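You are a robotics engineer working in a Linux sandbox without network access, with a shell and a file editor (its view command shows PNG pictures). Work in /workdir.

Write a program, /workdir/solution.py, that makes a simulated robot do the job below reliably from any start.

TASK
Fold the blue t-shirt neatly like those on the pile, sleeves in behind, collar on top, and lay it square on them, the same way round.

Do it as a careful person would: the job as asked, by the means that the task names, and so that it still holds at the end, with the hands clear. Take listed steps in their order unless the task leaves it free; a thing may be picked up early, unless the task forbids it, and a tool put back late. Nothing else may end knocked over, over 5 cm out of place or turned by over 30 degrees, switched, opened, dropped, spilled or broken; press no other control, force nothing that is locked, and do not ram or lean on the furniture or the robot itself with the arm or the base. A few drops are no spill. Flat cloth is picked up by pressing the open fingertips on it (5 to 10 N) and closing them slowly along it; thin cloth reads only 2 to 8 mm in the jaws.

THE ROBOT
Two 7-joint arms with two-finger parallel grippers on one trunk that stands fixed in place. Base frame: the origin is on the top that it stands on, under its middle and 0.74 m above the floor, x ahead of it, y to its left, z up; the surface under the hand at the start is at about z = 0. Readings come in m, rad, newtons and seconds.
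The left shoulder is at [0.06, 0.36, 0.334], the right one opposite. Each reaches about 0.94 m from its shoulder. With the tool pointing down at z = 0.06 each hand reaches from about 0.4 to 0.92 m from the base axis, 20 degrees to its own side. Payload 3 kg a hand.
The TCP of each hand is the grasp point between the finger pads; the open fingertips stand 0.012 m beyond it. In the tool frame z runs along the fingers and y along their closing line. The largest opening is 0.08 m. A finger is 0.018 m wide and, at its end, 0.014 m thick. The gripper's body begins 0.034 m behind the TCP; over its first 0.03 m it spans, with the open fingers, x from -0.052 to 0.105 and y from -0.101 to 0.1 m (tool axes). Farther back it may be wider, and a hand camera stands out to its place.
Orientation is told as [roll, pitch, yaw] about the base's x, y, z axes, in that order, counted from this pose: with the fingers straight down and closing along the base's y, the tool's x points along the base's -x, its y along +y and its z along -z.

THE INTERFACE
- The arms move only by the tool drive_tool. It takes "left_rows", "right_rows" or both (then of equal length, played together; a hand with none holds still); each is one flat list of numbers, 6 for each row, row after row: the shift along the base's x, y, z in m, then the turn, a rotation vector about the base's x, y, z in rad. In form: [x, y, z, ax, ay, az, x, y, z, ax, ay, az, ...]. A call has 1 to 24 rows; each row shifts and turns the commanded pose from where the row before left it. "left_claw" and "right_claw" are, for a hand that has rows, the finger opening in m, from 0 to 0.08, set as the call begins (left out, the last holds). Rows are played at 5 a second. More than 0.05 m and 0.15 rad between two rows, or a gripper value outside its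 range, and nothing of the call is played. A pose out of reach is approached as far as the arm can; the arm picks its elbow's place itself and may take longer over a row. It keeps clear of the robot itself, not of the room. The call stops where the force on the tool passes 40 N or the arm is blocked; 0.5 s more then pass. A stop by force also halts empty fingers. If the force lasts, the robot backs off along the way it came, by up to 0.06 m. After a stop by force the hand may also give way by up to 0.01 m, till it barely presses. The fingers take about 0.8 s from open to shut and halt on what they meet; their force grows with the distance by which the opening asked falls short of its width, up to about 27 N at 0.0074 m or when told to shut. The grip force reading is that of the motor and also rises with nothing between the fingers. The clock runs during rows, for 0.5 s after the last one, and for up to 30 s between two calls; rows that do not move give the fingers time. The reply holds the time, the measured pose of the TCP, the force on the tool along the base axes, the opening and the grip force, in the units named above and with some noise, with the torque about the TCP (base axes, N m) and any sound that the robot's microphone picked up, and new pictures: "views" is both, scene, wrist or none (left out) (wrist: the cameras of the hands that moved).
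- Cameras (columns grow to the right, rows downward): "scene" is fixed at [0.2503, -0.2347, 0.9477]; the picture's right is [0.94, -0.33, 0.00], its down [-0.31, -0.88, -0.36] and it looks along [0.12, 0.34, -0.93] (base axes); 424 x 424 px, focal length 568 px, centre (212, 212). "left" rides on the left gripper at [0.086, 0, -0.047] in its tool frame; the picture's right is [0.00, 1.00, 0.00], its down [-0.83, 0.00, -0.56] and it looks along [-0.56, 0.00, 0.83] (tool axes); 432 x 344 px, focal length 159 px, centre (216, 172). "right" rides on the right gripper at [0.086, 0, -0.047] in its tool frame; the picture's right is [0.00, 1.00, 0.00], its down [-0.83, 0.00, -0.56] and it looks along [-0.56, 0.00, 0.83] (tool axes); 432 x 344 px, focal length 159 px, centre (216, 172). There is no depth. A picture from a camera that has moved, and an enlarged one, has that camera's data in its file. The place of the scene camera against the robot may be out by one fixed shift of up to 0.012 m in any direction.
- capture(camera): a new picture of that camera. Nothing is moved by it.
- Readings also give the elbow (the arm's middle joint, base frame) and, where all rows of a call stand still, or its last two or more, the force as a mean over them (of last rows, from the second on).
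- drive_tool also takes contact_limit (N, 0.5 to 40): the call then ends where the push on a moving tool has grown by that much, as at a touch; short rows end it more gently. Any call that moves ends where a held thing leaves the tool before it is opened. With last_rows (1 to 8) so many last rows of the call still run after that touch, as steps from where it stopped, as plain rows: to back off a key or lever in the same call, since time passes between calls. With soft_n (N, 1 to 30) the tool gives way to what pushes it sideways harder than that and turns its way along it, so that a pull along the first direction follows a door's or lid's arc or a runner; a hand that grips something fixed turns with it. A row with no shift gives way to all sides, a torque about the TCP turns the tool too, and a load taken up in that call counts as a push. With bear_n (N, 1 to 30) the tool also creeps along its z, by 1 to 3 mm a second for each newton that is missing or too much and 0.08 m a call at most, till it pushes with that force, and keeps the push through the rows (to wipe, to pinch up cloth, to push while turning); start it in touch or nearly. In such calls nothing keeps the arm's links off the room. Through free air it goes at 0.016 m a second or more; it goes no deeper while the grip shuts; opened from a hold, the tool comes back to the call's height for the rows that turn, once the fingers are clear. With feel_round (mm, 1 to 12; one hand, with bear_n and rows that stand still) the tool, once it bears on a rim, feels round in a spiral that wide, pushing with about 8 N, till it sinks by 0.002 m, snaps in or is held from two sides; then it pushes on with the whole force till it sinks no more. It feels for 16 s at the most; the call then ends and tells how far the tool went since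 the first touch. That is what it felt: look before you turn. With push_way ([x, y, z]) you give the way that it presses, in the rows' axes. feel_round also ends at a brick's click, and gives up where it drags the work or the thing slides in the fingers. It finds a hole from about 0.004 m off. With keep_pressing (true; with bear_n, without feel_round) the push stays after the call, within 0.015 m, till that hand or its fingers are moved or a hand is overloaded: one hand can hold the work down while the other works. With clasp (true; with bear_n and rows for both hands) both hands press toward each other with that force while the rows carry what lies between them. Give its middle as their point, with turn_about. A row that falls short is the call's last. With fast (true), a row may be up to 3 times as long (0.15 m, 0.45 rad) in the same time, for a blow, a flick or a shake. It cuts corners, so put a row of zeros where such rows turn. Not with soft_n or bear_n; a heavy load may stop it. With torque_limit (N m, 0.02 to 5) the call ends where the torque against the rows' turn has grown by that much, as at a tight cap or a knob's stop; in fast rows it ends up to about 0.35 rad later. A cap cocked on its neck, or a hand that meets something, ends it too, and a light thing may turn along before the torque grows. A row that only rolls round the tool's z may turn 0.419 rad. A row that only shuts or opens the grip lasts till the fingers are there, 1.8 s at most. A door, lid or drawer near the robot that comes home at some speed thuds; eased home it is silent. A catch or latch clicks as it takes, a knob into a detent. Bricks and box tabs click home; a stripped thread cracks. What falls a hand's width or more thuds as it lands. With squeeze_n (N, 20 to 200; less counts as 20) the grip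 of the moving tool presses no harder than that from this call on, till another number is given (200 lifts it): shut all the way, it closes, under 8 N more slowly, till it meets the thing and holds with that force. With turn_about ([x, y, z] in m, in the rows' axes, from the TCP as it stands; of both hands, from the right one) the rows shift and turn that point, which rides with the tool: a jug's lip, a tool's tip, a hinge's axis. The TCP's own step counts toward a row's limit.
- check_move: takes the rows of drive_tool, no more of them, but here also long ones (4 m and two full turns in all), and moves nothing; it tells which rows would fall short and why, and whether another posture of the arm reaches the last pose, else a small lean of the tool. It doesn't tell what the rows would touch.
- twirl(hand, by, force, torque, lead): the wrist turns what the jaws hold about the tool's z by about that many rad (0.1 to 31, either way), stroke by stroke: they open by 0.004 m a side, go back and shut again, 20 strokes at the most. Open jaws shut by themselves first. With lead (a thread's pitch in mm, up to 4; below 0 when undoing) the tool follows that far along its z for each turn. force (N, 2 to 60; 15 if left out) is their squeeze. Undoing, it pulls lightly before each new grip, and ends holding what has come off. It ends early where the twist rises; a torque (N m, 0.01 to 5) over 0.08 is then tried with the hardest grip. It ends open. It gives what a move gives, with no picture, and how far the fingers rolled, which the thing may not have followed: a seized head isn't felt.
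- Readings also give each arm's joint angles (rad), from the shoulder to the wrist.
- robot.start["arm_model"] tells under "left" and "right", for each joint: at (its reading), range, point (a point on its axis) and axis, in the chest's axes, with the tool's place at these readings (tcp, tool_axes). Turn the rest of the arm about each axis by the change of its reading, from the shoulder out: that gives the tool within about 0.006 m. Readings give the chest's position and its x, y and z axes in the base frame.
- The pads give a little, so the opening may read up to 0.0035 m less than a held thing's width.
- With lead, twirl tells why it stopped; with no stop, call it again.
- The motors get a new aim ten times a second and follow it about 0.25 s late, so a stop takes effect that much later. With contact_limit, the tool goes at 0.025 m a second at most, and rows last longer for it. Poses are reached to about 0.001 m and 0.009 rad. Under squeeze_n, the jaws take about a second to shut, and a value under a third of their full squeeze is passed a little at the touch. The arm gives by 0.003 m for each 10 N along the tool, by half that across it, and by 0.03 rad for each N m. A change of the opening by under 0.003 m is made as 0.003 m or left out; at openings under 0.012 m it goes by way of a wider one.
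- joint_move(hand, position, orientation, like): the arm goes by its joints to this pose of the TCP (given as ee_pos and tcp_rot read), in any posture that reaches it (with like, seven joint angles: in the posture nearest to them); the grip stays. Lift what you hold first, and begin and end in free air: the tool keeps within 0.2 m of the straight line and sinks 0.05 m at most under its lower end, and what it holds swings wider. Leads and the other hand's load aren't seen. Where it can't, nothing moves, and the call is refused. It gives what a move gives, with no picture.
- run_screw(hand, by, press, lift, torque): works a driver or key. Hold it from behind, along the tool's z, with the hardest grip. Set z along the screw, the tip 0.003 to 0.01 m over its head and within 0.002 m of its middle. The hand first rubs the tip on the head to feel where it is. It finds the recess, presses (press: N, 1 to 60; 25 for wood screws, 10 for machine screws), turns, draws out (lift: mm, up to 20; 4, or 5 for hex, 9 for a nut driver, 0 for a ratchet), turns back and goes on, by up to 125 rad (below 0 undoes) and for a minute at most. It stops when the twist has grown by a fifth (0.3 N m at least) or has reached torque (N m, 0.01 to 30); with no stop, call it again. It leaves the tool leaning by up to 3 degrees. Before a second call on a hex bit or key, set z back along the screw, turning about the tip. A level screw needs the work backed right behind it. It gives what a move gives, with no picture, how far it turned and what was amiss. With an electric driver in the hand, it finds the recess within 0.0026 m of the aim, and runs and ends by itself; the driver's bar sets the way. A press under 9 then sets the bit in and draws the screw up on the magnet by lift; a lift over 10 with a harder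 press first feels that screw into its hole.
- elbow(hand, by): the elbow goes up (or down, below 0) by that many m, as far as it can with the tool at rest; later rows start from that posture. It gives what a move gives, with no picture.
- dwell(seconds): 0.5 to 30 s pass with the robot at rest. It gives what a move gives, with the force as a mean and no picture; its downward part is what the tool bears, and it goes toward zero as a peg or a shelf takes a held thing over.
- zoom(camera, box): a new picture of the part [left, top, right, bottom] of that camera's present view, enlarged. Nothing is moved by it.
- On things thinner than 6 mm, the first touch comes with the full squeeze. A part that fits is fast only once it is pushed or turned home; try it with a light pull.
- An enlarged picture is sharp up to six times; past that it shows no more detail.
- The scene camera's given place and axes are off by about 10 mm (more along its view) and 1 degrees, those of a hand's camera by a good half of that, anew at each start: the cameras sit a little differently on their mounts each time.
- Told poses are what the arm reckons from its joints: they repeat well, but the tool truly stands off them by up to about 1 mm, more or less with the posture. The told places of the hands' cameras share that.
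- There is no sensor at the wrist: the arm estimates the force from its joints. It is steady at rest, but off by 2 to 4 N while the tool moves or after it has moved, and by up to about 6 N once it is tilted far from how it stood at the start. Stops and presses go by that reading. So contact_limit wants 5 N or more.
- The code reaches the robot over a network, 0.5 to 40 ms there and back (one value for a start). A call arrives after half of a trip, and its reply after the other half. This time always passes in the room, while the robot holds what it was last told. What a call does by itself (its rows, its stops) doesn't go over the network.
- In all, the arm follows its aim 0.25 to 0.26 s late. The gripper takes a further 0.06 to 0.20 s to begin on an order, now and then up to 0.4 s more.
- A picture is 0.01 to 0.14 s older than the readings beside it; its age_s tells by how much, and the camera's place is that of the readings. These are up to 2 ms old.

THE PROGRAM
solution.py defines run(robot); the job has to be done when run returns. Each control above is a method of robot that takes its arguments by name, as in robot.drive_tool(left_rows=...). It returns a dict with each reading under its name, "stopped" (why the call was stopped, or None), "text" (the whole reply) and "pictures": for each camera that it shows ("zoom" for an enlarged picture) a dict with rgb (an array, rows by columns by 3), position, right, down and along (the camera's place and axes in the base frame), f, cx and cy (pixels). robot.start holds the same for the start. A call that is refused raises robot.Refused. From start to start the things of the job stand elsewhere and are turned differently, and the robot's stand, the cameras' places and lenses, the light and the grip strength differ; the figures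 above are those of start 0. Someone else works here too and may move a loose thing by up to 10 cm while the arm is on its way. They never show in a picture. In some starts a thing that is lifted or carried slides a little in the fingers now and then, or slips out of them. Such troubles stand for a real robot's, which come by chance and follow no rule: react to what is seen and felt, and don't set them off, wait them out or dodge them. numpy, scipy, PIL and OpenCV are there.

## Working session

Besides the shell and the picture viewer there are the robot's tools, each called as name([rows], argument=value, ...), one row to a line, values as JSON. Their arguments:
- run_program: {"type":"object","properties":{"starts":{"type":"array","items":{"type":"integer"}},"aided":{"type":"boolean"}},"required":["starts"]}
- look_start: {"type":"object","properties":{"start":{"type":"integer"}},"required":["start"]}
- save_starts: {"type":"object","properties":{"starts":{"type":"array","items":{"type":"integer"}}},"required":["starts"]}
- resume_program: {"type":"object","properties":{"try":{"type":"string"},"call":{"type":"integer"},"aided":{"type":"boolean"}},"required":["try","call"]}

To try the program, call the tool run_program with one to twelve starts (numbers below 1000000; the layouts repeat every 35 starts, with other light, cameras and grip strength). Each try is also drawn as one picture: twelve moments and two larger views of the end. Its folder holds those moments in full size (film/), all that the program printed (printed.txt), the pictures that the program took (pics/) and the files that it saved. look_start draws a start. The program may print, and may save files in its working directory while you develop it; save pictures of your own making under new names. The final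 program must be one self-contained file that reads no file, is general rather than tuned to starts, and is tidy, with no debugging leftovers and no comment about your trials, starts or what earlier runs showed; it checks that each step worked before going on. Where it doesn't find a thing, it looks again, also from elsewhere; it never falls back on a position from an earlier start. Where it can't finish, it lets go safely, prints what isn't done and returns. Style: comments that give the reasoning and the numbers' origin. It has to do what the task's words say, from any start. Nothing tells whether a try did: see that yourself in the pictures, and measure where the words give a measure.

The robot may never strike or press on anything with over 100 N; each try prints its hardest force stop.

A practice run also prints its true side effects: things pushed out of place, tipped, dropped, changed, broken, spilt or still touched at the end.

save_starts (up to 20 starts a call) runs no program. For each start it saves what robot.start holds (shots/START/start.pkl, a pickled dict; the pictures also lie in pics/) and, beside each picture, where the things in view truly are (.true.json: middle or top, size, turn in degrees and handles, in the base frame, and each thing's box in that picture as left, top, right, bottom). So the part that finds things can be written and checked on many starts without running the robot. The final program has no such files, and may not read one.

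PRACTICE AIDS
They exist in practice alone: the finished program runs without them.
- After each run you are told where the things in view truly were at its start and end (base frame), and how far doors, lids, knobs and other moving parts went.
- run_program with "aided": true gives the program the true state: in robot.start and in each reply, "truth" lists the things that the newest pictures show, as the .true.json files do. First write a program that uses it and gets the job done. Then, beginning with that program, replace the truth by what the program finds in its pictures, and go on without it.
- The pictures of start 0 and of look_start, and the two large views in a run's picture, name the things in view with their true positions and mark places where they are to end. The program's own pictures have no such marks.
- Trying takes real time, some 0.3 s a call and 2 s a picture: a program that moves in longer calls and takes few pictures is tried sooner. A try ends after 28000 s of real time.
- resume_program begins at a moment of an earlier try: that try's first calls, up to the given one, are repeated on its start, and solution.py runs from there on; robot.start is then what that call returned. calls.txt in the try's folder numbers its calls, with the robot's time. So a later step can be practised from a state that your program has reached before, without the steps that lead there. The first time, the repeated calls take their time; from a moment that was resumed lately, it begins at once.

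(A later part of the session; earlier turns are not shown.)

```bash
cd /workdir; cat runs/024_start*/log.txt | awk '/^JOB 7 1 /,/^END/' | grep -v joint_move | cut -c1-250 | head -42; cat runs/024_start*/log.txt | awk '/^JOB (4|18) 0 0/,/^END/' | grep TEXT
```

```text
JOB 7 1 1 strip (0.417, -0.211) at 76 deg
strip (0.365, -0.424) at 76 deg print [0. 0.] pile (0.387, 0.145) at 12 deg
[  444 337.5]  | l [ 0.373 -0.194  0.069] y-14 F[-0.9  1.  -3.6] o60.1 | r [ 0.464 -0.215  0.069] y166 F[-0.1  0.7 -0.8] o60.1 # [ 1.1  0.6 -0.1  2.  -0.6  0.4  1.4] s-0.01 # [ 0.1  0.3  0.2  2.4  0.2  0.7 -2.8] s-0.02
[  445 339.0]  | l [ 0.373 -0.193  0.018] y-14 F[-2.4  0.6 -1.5] o60.1 | r [ 0.466 -0.217  0.018] y166 F[ 0.  -0.1 -0.1] o60.1 # [ 1.2  0.7 -0.1  1.9 -0.6  0.3  1.4] s-0.02 # [ 0.1  0.5  0.2  2.4  0.2  0.6 -2.8] s-0.03
[  446 340.4]  | l [ 0.374 -0.193  0.017] y-14 F[-2.3  0.6 -1.5] o0.0 | r [ 0.466 -0.217  0.018] y166 F[ 0.  -0.1  0. ] o0.0 # [ 1.2  0.7 -0.1  1.9 -0.6  0.3  1.4] s-0.02 # [ 0.1  0.5  0.2  2.4  0.2  0.6 -2.8] s-0.03
[  447 341.3]  | l [ 0.373 -0.193  0.08 ] y-14 F[-2.2  0.2 -3.7] o0.0 | r [ 0.464 -0.216  0.08 ] y166 F[-0.1 -0.9 -0.6] o0.0 # [ 1.1  0.6 -0.1  2.  -0.6  0.4  1.4] s-0.01 # [ 0.1  0.3  0.2  2.4  0.2  0.7 -2.8] s-0.02
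elbow clock: 342.1 left_ee_pos: [0.3735, -0.1933, 0.0805] left_tcp_rot: [0.0, -0.332, -0.238] left_ft_force: [-2.5, 0.6, -4.6] left_ft_torque: [-0.19, -0.57
[  447 342.1]  | l [ 0.373 -0.193  0.081] y-14 F[-2.5  0.6 -4.6] o0.0 | r [ 0.465 -0.217  0.08 ] y166 F[-0.1 -0.8 -0.3] o0.0 # [ 1.1  0.6 -0.1  2.  -0.6  0.4  1.4] s-0.01 # [ 0.1  0.3  0.2  2.4  0.2  0.7 -2.8] s-0.02
[  449 343.8]  | l [ 0.372 -0.193  0.296] y-14 F[-1.6  0.3 -4.1] o0.0 | r [ 0.466 -0.217  0.318] y166 F[-0.5 -0.4  0.3] o0.0 # [ 1.   0.2  0.1  2.  -0.4  0.8  1.1] s-0.00 # [ 0.1 -0.2  0.2  2.3  0.2  1.3 -2.7] s0.01
   TEXT ['left hand : row 6 (row 6: the arm would meet the other arm; short by 0.022 m and 0.0 rad)']
[  450 344.5]  | l [ 0.373 -0.193  0.308] y-14 F[-0.3  1.6 -2.5] o0.0 | r [ 0.466 -0.217  0.318] y166 F[-0.4 -0.3  0.6] o0.0 # [ 1.   0.2  0.1  2.  -0.4  0.8  1.1] s-0.00 # [ 0.1 -0.2  0.2  2.3  0.2  1.3 -2.7] s0.01
   TEXT ['left hand : row 1 (row 1: the arm would meet the other arm; short by 0.01 m and 0.0 rad)']
[  451 345.2]  | l [ 0.373 -0.193  0.308] y-14 F[-0.3  1.6 -2.6] o0.0 | r [ 0.466 -0.217  0.318] y166 F[-0.4 -0.3  0.6] o0.0 # [ 1.   0.2  0.1  2.  -0.4  0.8  1.1] s-0.00 # [ 0.1 -0.2  0.2  2.3  0.2  1.3 -2.7] s0.01
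   TEXT ['left hand : row 1 (row 1: the arm would meet the other arm; short by 0.01 m and 0.0 rad)']
TROUBLE 7 a hand fell short by 0.010 m
[  451 346.4]  | l [ 0.372 -0.193  0.308] y-14 F[-0.6  1.4 -2.3] o40.0 | r [ 0.466 -0.217  0.318] y166 F[-0.4 -0.3  0.6] o40.0 # [ 1.   0.2  0.1  2.  -0.4  0.8  1.1] s-0.00 # [ 0.1 -0.2  0.2  2.3  0.2  1.3 -2.7] s0.01
[  452 347.1]  | l [ 0.373 -0.193  0.308] y-14 F[-0.6  0.6 -2.3] o40.0 | r [ 0.466 -0.217  0.318] y166 F[-0.4 -0.2  0.5] o40.0 # [ 1.   0.2  0.1  2.  -0.4  0.8  1.1] s-0.00 # [ 0.1 -0.2  0.2  2.3  0.2  1.3 -2.7] s0.01
END
JOB 7 1 0 strip (0.417, -0.211) at 76 deg
strip (0.365, -0.424) at 76 deg print [0. 0.] pile (0.387, 0.145) at 12 deg
[  389 249.9]  | l [ 0.373 -0.193  0.07 ] y-14 F[-1.4  0.2  0.9] o59.6 | r [ 0.465 -0.216  0.069] y166 F[1.5 3.1 0. ] o59.6 # [ 1.1  0.6 -0.   2.  -0.6  0.4  1.4] s-0.01 # [ 0.1  0.3  0.1  2.4  0.2  0.7 -2.8] s-0.02
[  390 251.4]  | l [ 0.373 -0.193  0.017] y-14 F[-0.6  1.   0.7] o59.6 | r [ 0.464 -0.216  0.018] y166 F[ 3.2  2.4 -0.7] o59.6 # [ 1.1  0.7 -0.1  1.9 -0.7  0.3  1.4] s-0.01 # [ 0.1  0.5  0.1  2.4  0.2  0.6 -2.8] s-0.03
[  391 253.0]  | l [ 0.374 -0.193  0.017] y-14 F[ 0.6 -0.6  0.2] o0.0 | r [ 0.464 -0.216  0.017] y166 F[ 3.4  2.  -0.9] o0.0 # [ 1.1  0.7 -0.1  1.9 -0.7  0.3  1.4] s-0.01 # [ 0.1  0.5  0.1  2.4  0.2  0.6 -2.8] s-0.03
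[  392 253.9]  | l [ 0.374 -0.193  0.08 ] y-14 F[1.1 0.1 1.3] o0.0 | r [ 0.464 -0.216  0.08 ] y166 F[ 0.6  2.7 -0.8] o0.0 # [ 1.1  0.6 -0.   2.  -0.6  0.4  1.4] s-0.01 # [ 0.1  0.3  0.2  2.4  0.2  0.7 -2.8] s-0.02
[  394 255.7]  | l [ 0.372 -0.193  0.297] y-14 F[-0.4  0.1  0.6] o0.0 | r [ 0.466 -0.216  0.318] y166 F[1.1 1.6 0.3] o0.0 # [ 1.   0.2  0.1  2.  -0.4  0.8  1.1] s-0.00 # [ 0.1 -0.2  0.2  2.3  0.2  1.3 -2.7] s0.01
   TEXT ['left hand : row 6 (row 6: the arm would meet the other arm; short by 0.022 m and 0.0 rad)']
[  395 256.4]  | l [ 0.373 -0.193  0.308] y-14 F[ 0.7 -0.5  1. ] o0.0 | r [ 0.465 -0.216  0.318] y166 F[0.7 1.3 1. ] o0.0 # [ 1.   0.2  0.1  2.  -0.4  0.8  1.1] s-0.00 # [ 0.1 -0.2  0.2  2.3  0.2  1.4 -2.7] s0.01
   TEXT ['left hand : row 1 (row 1: the arm would meet the other arm; short by 0.009 m and 0.0 rad)']
[  396 258.1]  | l [ 0.373 -0.192  0.317] y-14 F[-0.1  1.1 -0.7] o0.0 | r [ 0.465 -0.216  0.318] y166 F[0.6 1.2 1. ] o0.0 # [ 1.   0.2  0.1  2.  -0.4  0.8  1.1] s-0.00 # [ 0.7 -0.2 -0.4  2.3  0.1  1.3 -2.6] s-0.03
[  400 261.2]  | l [0.26  0.167 0.308] y-78 F[-0.5 -0.7 -1. ] o0.0 | r [0.279 0.073 0.309] y102 F[0.7 1.5 0.7] o0.0 # [ 1.1 -0.8 -0.5  2.8 -0.1  1.3 -0.5] s0.10 # [ 1.  -0.2 -0.1  2.5  0.9  0.9 -1.4] s-0.01
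roll 0.7
last 0.09347006665984499 0.078 0.4
[  401 262.4]  | l [0.259 0.169 0.297] y-78 F[0.  0.2 0.9] o0.0 | r [0.281 0.071 0.297] y102 F[ 0.8  2.1 -0.8] o0.0 # [ 1.2 -0.9 -0.8  2.9  0.1  1.2 -0.7] s0.14 # [ 1.  -0.1 -0.2  2.4  1.3  1.3 -1.8] s-0.03
[  404 265.8]  | l [0.468 0.213 0.079] y-78 F[-0.3 -0.7  1.2] o0.0 | r [0.488 0.115 0.078] y102 F[-0.1  2.9 -0.6] o0.0 # [ 2.3 -0.6 -2.2  2.5 -0.   0.6 -1.2] s0.17 # [ 1.   0.8 -0.3  1.6  0.8  1.1 -1.5] s0.01
[  405 266.9]  | l [0.468 0.213 0.079] y-78 F[-0.7 -0.5  1.5] o30.0 | r [0.488 0.115 0.078] y102 F[-0.1  2.2  0.1] o30.0 # [ 2.3 -0.6 -2.2  2.5 -0.   0.6 -1.2] s0.17 # [ 1.   0.8 -0.3  1.6  0.8  1.1 -1.5] s0.01
[  406 267.6]  | l [0.487 0.218 0.087] y-78 F[ 0.7 -0.6  0.5] o30.0 | r [0.507 0.12  0.086] y102 F[2.  1.3 0.5] o30.0 # [ 2.3 -0.6 -2.2  2.4 -0.   0.7 -1.2] s0.16 # [ 0.9  0.8 -0.3  1.6  0.8  1.2 -1.5] s0.01
[  408 269.2]  | l [0.472 0.296 0.25 ] y-78 F[-0.4 -1.2  0.6] o30.0 | r [0.523 0.041 0.249] y102 F[ 0.5  1.7 -1.8] o30.0 # [ 1.3 -0.3 -1.3  2.4  0.1  1.1 -1.4] s0.10 # [ 0.9  0.5 -0.4  1.7  0.6  1.4 -1.5] s0.01
END
   TEXT ['right hand : row 1 (row 1: the arm is stretched; short by 0.017 m and 0.035 rad)']
   TEXT ['right hand : row 1 (row 1: the arm is stretched; short by 0.021 m and 0.07 rad)']
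```

```bash
cd /workdir; ls; wc -l src/*.py
```

```text
build.sh
dev.py
e_tmp.py
ev.py
final.sh
final_022.py
hl.py
layouts.json
mock.py
mock2.py
mock3.py
op.py
ortho0.py
pics
runs
sheet.py
shots
solution.py
src
src_012
src_013
src_014
src_016
src_018
src_021
start0
sub.py
t1.py
t10.py
t11.py
t12.py
t13.py
t14.py
t15.py
t16.py
t17.py
t18.py
t19.py
t2.py
t20.py
t21.py
t22.py
t23.py
t24.py
t25.py
t26.py
t27.py
t28.py
t29.py
t3.py
t30.py
t31.py
t32.py
t33.py
t33b.py
t34.py
t35.py
t36.py
t37.py
t38.py
t4.py
t5.py
t6.py
t7.py
t8.py
t9.py
tables.json
v.py
  100 src/a_head.py
  203 src/b_arms.py
   59 src/base.py
  315 src/c_vision.py
  123 src/d_plan.py
  446 src/e_job.py
   30 src/exp1.py
   43 src/exp2.py
   68 src/exp3.py
   18 src/exp4.py
   41 src/h1.py
   39 src/h2.py
   16 src/r1.py
    4 src/x10.py
    4 src/x11.py
    3 src/x12.py
   12 src/x13.py
    4 src/x14.py
    1 src/x15.py
   29 src/x5.py
   19 src/x6.py
   26 src/x7.py
    7 src/x8.py
    4 src/x9.py
   34 src/z_dev.py
 1648 total
```

```bash
cd /workdir; cat src/a_head.py src/b_arms.py
```

```text
"""Folds a crumpled t-shirt and lays it on the pile of folded ones.

Gravity makes every fold: the shirt hangs between the two hands and is laid down again. There are four steps.

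1. spread      The heap is lifted by its two ends, the sleeves, and laid down so that the hem lies open.
2. lay_flat    It is lifted by the hem's corners and drawn out, face up, with the collar toward the robot.
3. fold_sides  It is hung from one side's fold line and laid down onto both its sides, sleeves and all.
4. stack       That strip is hung from its middle and laid onto the pile, with the collar's half on top.

A picture before each step decides which one is due, so a step that did not work is done again.
Lengths are in m, angles in rad and forces in N; places are in the robot's base frame.
"""
from collections import Counter
from contextlib import suppress

import cv2
import numpy as np
from scipy import ndimage
from scipy.optimize import least_squares
from scipy.spatial.transform import Rotation

HANDS = ("left", "right")
SIDE = {"left": 1.0, "right": -1.0}
OTHER = {"left": "right", "right": "left"}
UP = np.array([0.0, 0.0, 1.0])
QUARTER = np.pi / 2

# The robot, from its description.
SHOULDER = {"left": np.array([0.06, 0.36]), "right": np.array([0.06, -0.36])}
MAST = np.array([0.01, 0.0])                 # foot of the camera mast between the arms
CAMERA_AT = np.array([0.086, 0.0, -0.047])   # a hand's camera and its axes, in the tool's frame
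CAMERA_AXES = np.array([[0.0, 1.0, 0.0], [-0.827, 0.0, -0.562], [-0.562, 0.0, 0.827]]).T
TOOL_DOWN = np.diag([-1.0, 1.0, -1.0])       # the tool's axes at roll = pitch = yaw = 0

# This make of shirt, lying flat and lying folded.
LENGTH = 0.435                        # from the top of the collar to the hem
HALF_WIDTH = 0.157                    # of its body; the sleeves reach out to 0.24
HALF_COLLAR = 0.0535                  # the collar's two points, from the middle line
PILE_SIZE = np.array([0.229, 0.189])  # a folded shirt, along and across
PILE_TOP = 0.048                      # two folded shirts on their board
FOLD = 0.083                          # the side folds, from the middle line; their rounded edges add the rest


class Trouble(Exception):
    """A step did not come out as meant."""


class Stopped(Trouble):
    """The robot ended a move by itself."""


# ---------------------------------------------------------------- geometry

def unit(v):
    return v / max(np.linalg.norm(v), 1e-9)


def heading(angle):
    return np.array([np.cos(angle), np.sin(angle)])


def bearing(v):
    return np.arctan2(v[1], v[0])


def left_of(v):
    return np.array([-v[1], v[0]])


def distance(xy, place):
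    return np.linalg.norm(xy - place, axis=-1)


def wrap(angle):
    return (angle + np.pi) % (2 * np.pi) - np.pi


def at(xy, z):
    return np.array([xy[0], xy[1], z])


def square(xy, half, z=0.0):
    return np.array([at(xy + half * np.array([i, j]), z) for i in (-1, 1) for j in (-1, 1)])


class Frame:
    """A place and a direction on the table; frame(a, b) lies a along it and b to its left."""

    def __init__(self, origin, angle):
        self.origin, self.angle = np.asarray(origin, float), float(angle)
        self.along = heading(angle)
        self.across = left_of(self.along)

    def __call__(self, a, b=0.0):
        return self.origin + np.multiply.outer(a, self.along) + np.multiply.outer(b, self.across)

    def local(self, xy):
        return (np.asarray(xy)[..., :2] - self.origin) @ np.stack([self.along, self.across], 1)


# ---------------------------------------------------------------- arms

def way(position, yaw=None, tilt=None):
    """A waypoint: the TCP's place, its yaw and its tilt (a level rotation vector). What is left out stays as it was."""
    return np.r_[position, np.nan if yaw is None else yaw, (np.nan, np.nan) if tilt is None else tilt]


def wrist_toward(direction):
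    """The tilt that brings the wrist this way (a level vector, as long as the angle)."""
    return left_of(direction)


def leaned(hand, position, tilt, margin):
    """The tilt with as much lean added as keeps the place in reach.

    The wrist is 0.21 m from the TCP and works from 0.21 to 0.69 m off its shoulder. So it gives way outward
    close to a shoulder or to the mast, and stays behind at full stretch. At the table's height the tool stays
    as upright as it can, so that both fingers touch."""
    z = position[2]
    wrist = position[:2] - 0.2 * left_of(tilt)
    radius = distance(wrist, SHOULDER[hand])
    nearest = np.interp(z, [0.02, 0.045, 0.25, 0.35], [0.215, 0.32, 0.33, 0.31]) + margin
    farthest = 0.06 + np.sqrt(0.695 ** 2 - min(abs(z - 0.124), 0.6) ** 2) - margin
    lean = (max(nearest - radius, 0) - max(radius - farthest, 0)) * unit(wrist - SHOULDER[hand])
    for post, gap in ((MAST, np.interp(z, [0.03, 0.13], [0.12, 0.21])), (SHOULDER[OTHER[hand]], 0.24 + margin)):
        lean += max(gap - distance(wrist, post), 0) * unit(wrist - post)
    tilt = tilt + left_of(lean) / 0.205
    return tilt * 1.2 / max(np.linalg.norm(tilt), 1.2)


def lean_together(pair):
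    """Where two hands are close, they share the lean that one of them needs: toward the other one, which must
    give way, and forward or back, or the cloth between them would be twisted."""
    line = unit(pair["left"][:2] - pair["right"][:2])
    share = np.interp(distance(pair["left"][:2], pair["right"][:2]), [0.25, 0.29], [1.0, 0.0])
    needs = {hand: leaned(hand, point[:3], point[4:], 0.0) - point[4:] for hand, point in pair.items()}
    forward = max((need @ line for need in needs.values()), key=abs)
    for hand, point in pair.items():
        outward = SIDE[hand] * wrist_toward(line)
        pushed = max(needs[OTHER[hand]] @ outward - max(needs[hand] @ outward, 0), 0)
        point[4:] += share * (pushed * outward + (forward - needs[hand] @ line) * line)


def level_jaws(hand, place, yaw, tilt):
    """The tilt for a pinch. What lean the reach asks for is made about the closing line, so that both fingers touch."""
    lean = leaned(hand, at(place, 0.014), tilt, 0.005) - tilt
    closing = left_of(heading(yaw))
    if abs(lean @ closing) > 0.3 * np.linalg.norm(lean):
        return tilt + closing * np.clip(lean @ lean / (lean @ closing), -0.45, 0.45)
    return tilt


def turned_by(yaw, tilt):
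    return Rotation.from_rotvec(np.r_[tilt, 0.0]) * Rotation.from_rotvec(yaw * UP)


def orientation(hand, waypoint, margin=0.0):
    return turned_by(waypoint[3], leaned(hand, waypoint[:3], waypoint[4:], margin))


def underside(hand, waypoint):
    """Points of the gripper body's lower face, and the shut fingertips, at a waypoint."""
    face = [[x, y, -0.034] for x in np.linspace(-0.052, 0.105, 6) for y in np.linspace(-0.1, 0.1, 7)]
    return waypoint[:3] + orientation(hand, waypoint).apply(np.array(face + [[0.0, 0.0, 0.016]]) @ TOOL_DOWN)


def wrist_yaw(hand, xy, yaw):
    """The same yaw, give or take whole turns, nearest to the middle of the last joint's range."""
    middle = bearing(xy - SHOULDER[hand]) - SIDE[hand] * np.pi / 4
    return middle + wrap(yaw - middle)


def yaws_for(places):
    """Yaws that turn the hands' cameras away from each other; the jaws then close across the pair."""
    pair = bearing(places["left"] - places["right"])
    return {hand: wrist_yaw(hand, places[hand], pair + np.pi * (hand == "left")) for hand in HANDS}


class Arms:
    """Moves through waypoints, and the readings after the last move."""

    def __init__(self, robot):
        self.robot = robot
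        self.yaw = {hand: robot.start[hand + "_tcp_rot"][2] for hand in HANDS}     # counted on past half a turn
        self.tilt = {hand: np.zeros(2) for hand in HANDS}                          # as asked, without the lean
        self.read(robot.start)

    def read(self, reply):
        self.position = {hand: np.array(reply[hand + "_ee_pos"]) for hand in HANDS}
        self.rotation = {hand: Rotation.from_euler("xyz", reply[hand + "_tcp_rot"]) for hand in HANDS}
        self.force = {hand: np.array(reply[hand + "_ft_force"]) for hand in HANDS}
        self.opening = {hand: reply[hand + "_opening"] for hand in HANDS}
        for hand in HANDS:
            _, _, z, w = self.rotation[hand].as_quat()
            self.yaw[hand] += wrap(2 * np.arctan2(z, w) - self.yaw[hand])

    def holds(self, hand):
        """Empty jaws read 0; a single layer of this cloth reads about a millimetre."""
        return 0.0006 < self.opening[hand] < 0.015

    def span(self):
        """The level line from the right hand to the left one."""
        return (self.position["left"] - self.position["right"])[:2]

    def half_span(self):
        return np.linalg.norm(self.span()) / 2

    def pull(self):
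        """The tension of the cloth between the hands, as the mean of both arms' estimates."""
        return (self.force["right"] - self.force["left"])[:2] @ unit(self.span()) / 2

    def stations(self, paths, step):
        """The waypoints with as many between them as it takes rows; the hands pass theirs together."""
        found = {hand: [way(self.position[hand], self.yaw[hand], self.tilt[hand])] for hand in paths}
        for k in range(max(map(len, paths.values()))):
            last = {hand: found[hand][-1] for hand in paths}
            goal = {hand: path[min(k, len(path) - 1)] for hand, path in paths.items()}
            goal = {hand: np.where(np.isnan(goal[hand]), last[hand], goal[hand]) for hand in paths}
            count = max(max(distance(goal[hand][:3], last[hand][:3]) / step,
                            distance(goal[hand][3:], last[hand][3:]) / min(6 * step, 0.33)) for hand in paths)
            for hand in paths:
                found[hand] += list(np.linspace(last[hand], goal[hand], max(int(np.ceil(count - 0.01)), 1) + 1)[1:])
        self.tilt.update({hand: found[hand][-1][4:].copy() for hand in paths})
        found = {hand: np.array(found[hand][1:]) for hand in paths}
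        if len(paths) == 2:
            for pair in zip(found["left"], found["right"]):
                lean_together(dict(zip(HANDS, pair)))
        return found

    def rows(self, hand, stations, margin):
        """The rows from the hand's pose through these stations, within a fast row's 0.15 m and 0.45 rad."""
        position, rotation = self.position[hand], self.rotation[hand]
        rows = []
        for station in stations:
            shift = station[:3] - position
            turn = (orientation(hand, station, margin) * rotation.inv()).as_rotvec()
            shift *= 0.149 / max(np.linalg.norm(shift), 0.149)
            turn *= 0.44 / max(np.linalg.norm(turn), 0.44)
            rows.append(np.r_[shift, turn])
            position, rotation = position + shift, Rotation.from_rotvec(turn) * rotation
        return np.array(rows)

    def drive(self, rows, claw=None, **order):
        """One call. It is a fast one only where a row passes the plain limits, 0.05 m and 0.15 rad."""
        order.update({hand + "_rows": rows[hand].ravel().tolist() for hand in rows})
        if claw is not None:
            order.update({hand + "_claw": claw for hand in rows})
        if any((np.linalg.norm(part.reshape(-1, 2, 3), axis=2) > [0.0499, 0.149]).any() for part in rows.values()):
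            order["fast"] = True
        reply = self.robot.drive_tool(**order)
        self.read(reply)
        log_move(self, reply)  # dev
        if reply["stopped"]:
            raise Stopped(reply["stopped"])

    def set_jaws(self, opening, hands=HANDS):
        self.drive({hand: np.zeros((1, 6)) for hand in hands}, opening)

    def go(self, paths, step=0.045, claw=None, within=0.008, slack=0.0, **order):
        """Moves the hands through their waypoints, by `step` a row at the most and in calls of 24 rows.

        A call ends at a row that falls short. The move then goes on from there with more lean; where that
        does not help, a station that is missed by less than `slack` is passed over."""
        ahead = self.stations(paths, step)
        margin = 0.0
        while len(next(iter(ahead.values()))):
            self.drive({hand: self.rows(hand, ahead[hand][:24], margin) for hand in paths}, claw, **order)
            off = np.max([distance(ahead[hand][:24, :3], self.position[hand]) for hand in paths], 0)
            if off[-1] <= within:
                done = len(off)
            elif margin < 0.05:
                done, margin = off.argmin(), margin + 0.025
            elif off.min() < slack:
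                done = off.argmin() + 1
            else:
                raise Trouble(f"a hand fell short by {off.min():.3f} m")
            ahead = {hand: ahead[hand][done:] for hand in paths}

    def travel(self, hand, waypoint):
        """Takes an empty hand through free air, opens it and leaves the arm in its plain posture, elbow up.

        Rows alone would let the first and third joints wind up against each other till one is at its end."""
        out = bearing(waypoint[:2] - SHOULDER[hand])
        plain = [-SIDE[hand] * out, -0.2, 0.0, 2.1, 0.0, 1.5, SIDE[hand] * (waypoint[3] - out)]
        with suppress(self.robot.Refused):
            reply = self.robot.joint_move(hand=hand, position=waypoint[:3].tolist(), like=[float(j) for j in plain],
                                          orientation=orientation(hand, waypoint).as_euler("xyz").tolist())
            self.yaw[hand], self.tilt[hand] = waypoint[3], waypoint[4:]
            self.read(reply)
            log("joint_move", hand); log_move(self, reply)  # dev
        self.go({hand: [waypoint]}, step=0.08, claw=0.08, within=0.1)

    def foresee(self, paths):
        """What the robot says about going through these waypoints. Nothing moves."""
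        rows = {}
        for hand, path in paths.items():
            shifts = np.diff([self.position[hand]] + [point[:3] for point in path], axis=0)
            rotations = [self.rotation[hand]] + [orientation(hand, point) for point in path]
            turns = [(after * before.inv()).as_rotvec() for before, after in zip(rotations, rotations[1:])]
            rows[hand + "_rows"] = np.c_[shifts, turns].ravel().tolist()
        return self.robot.check_move(**rows)["text"]
```

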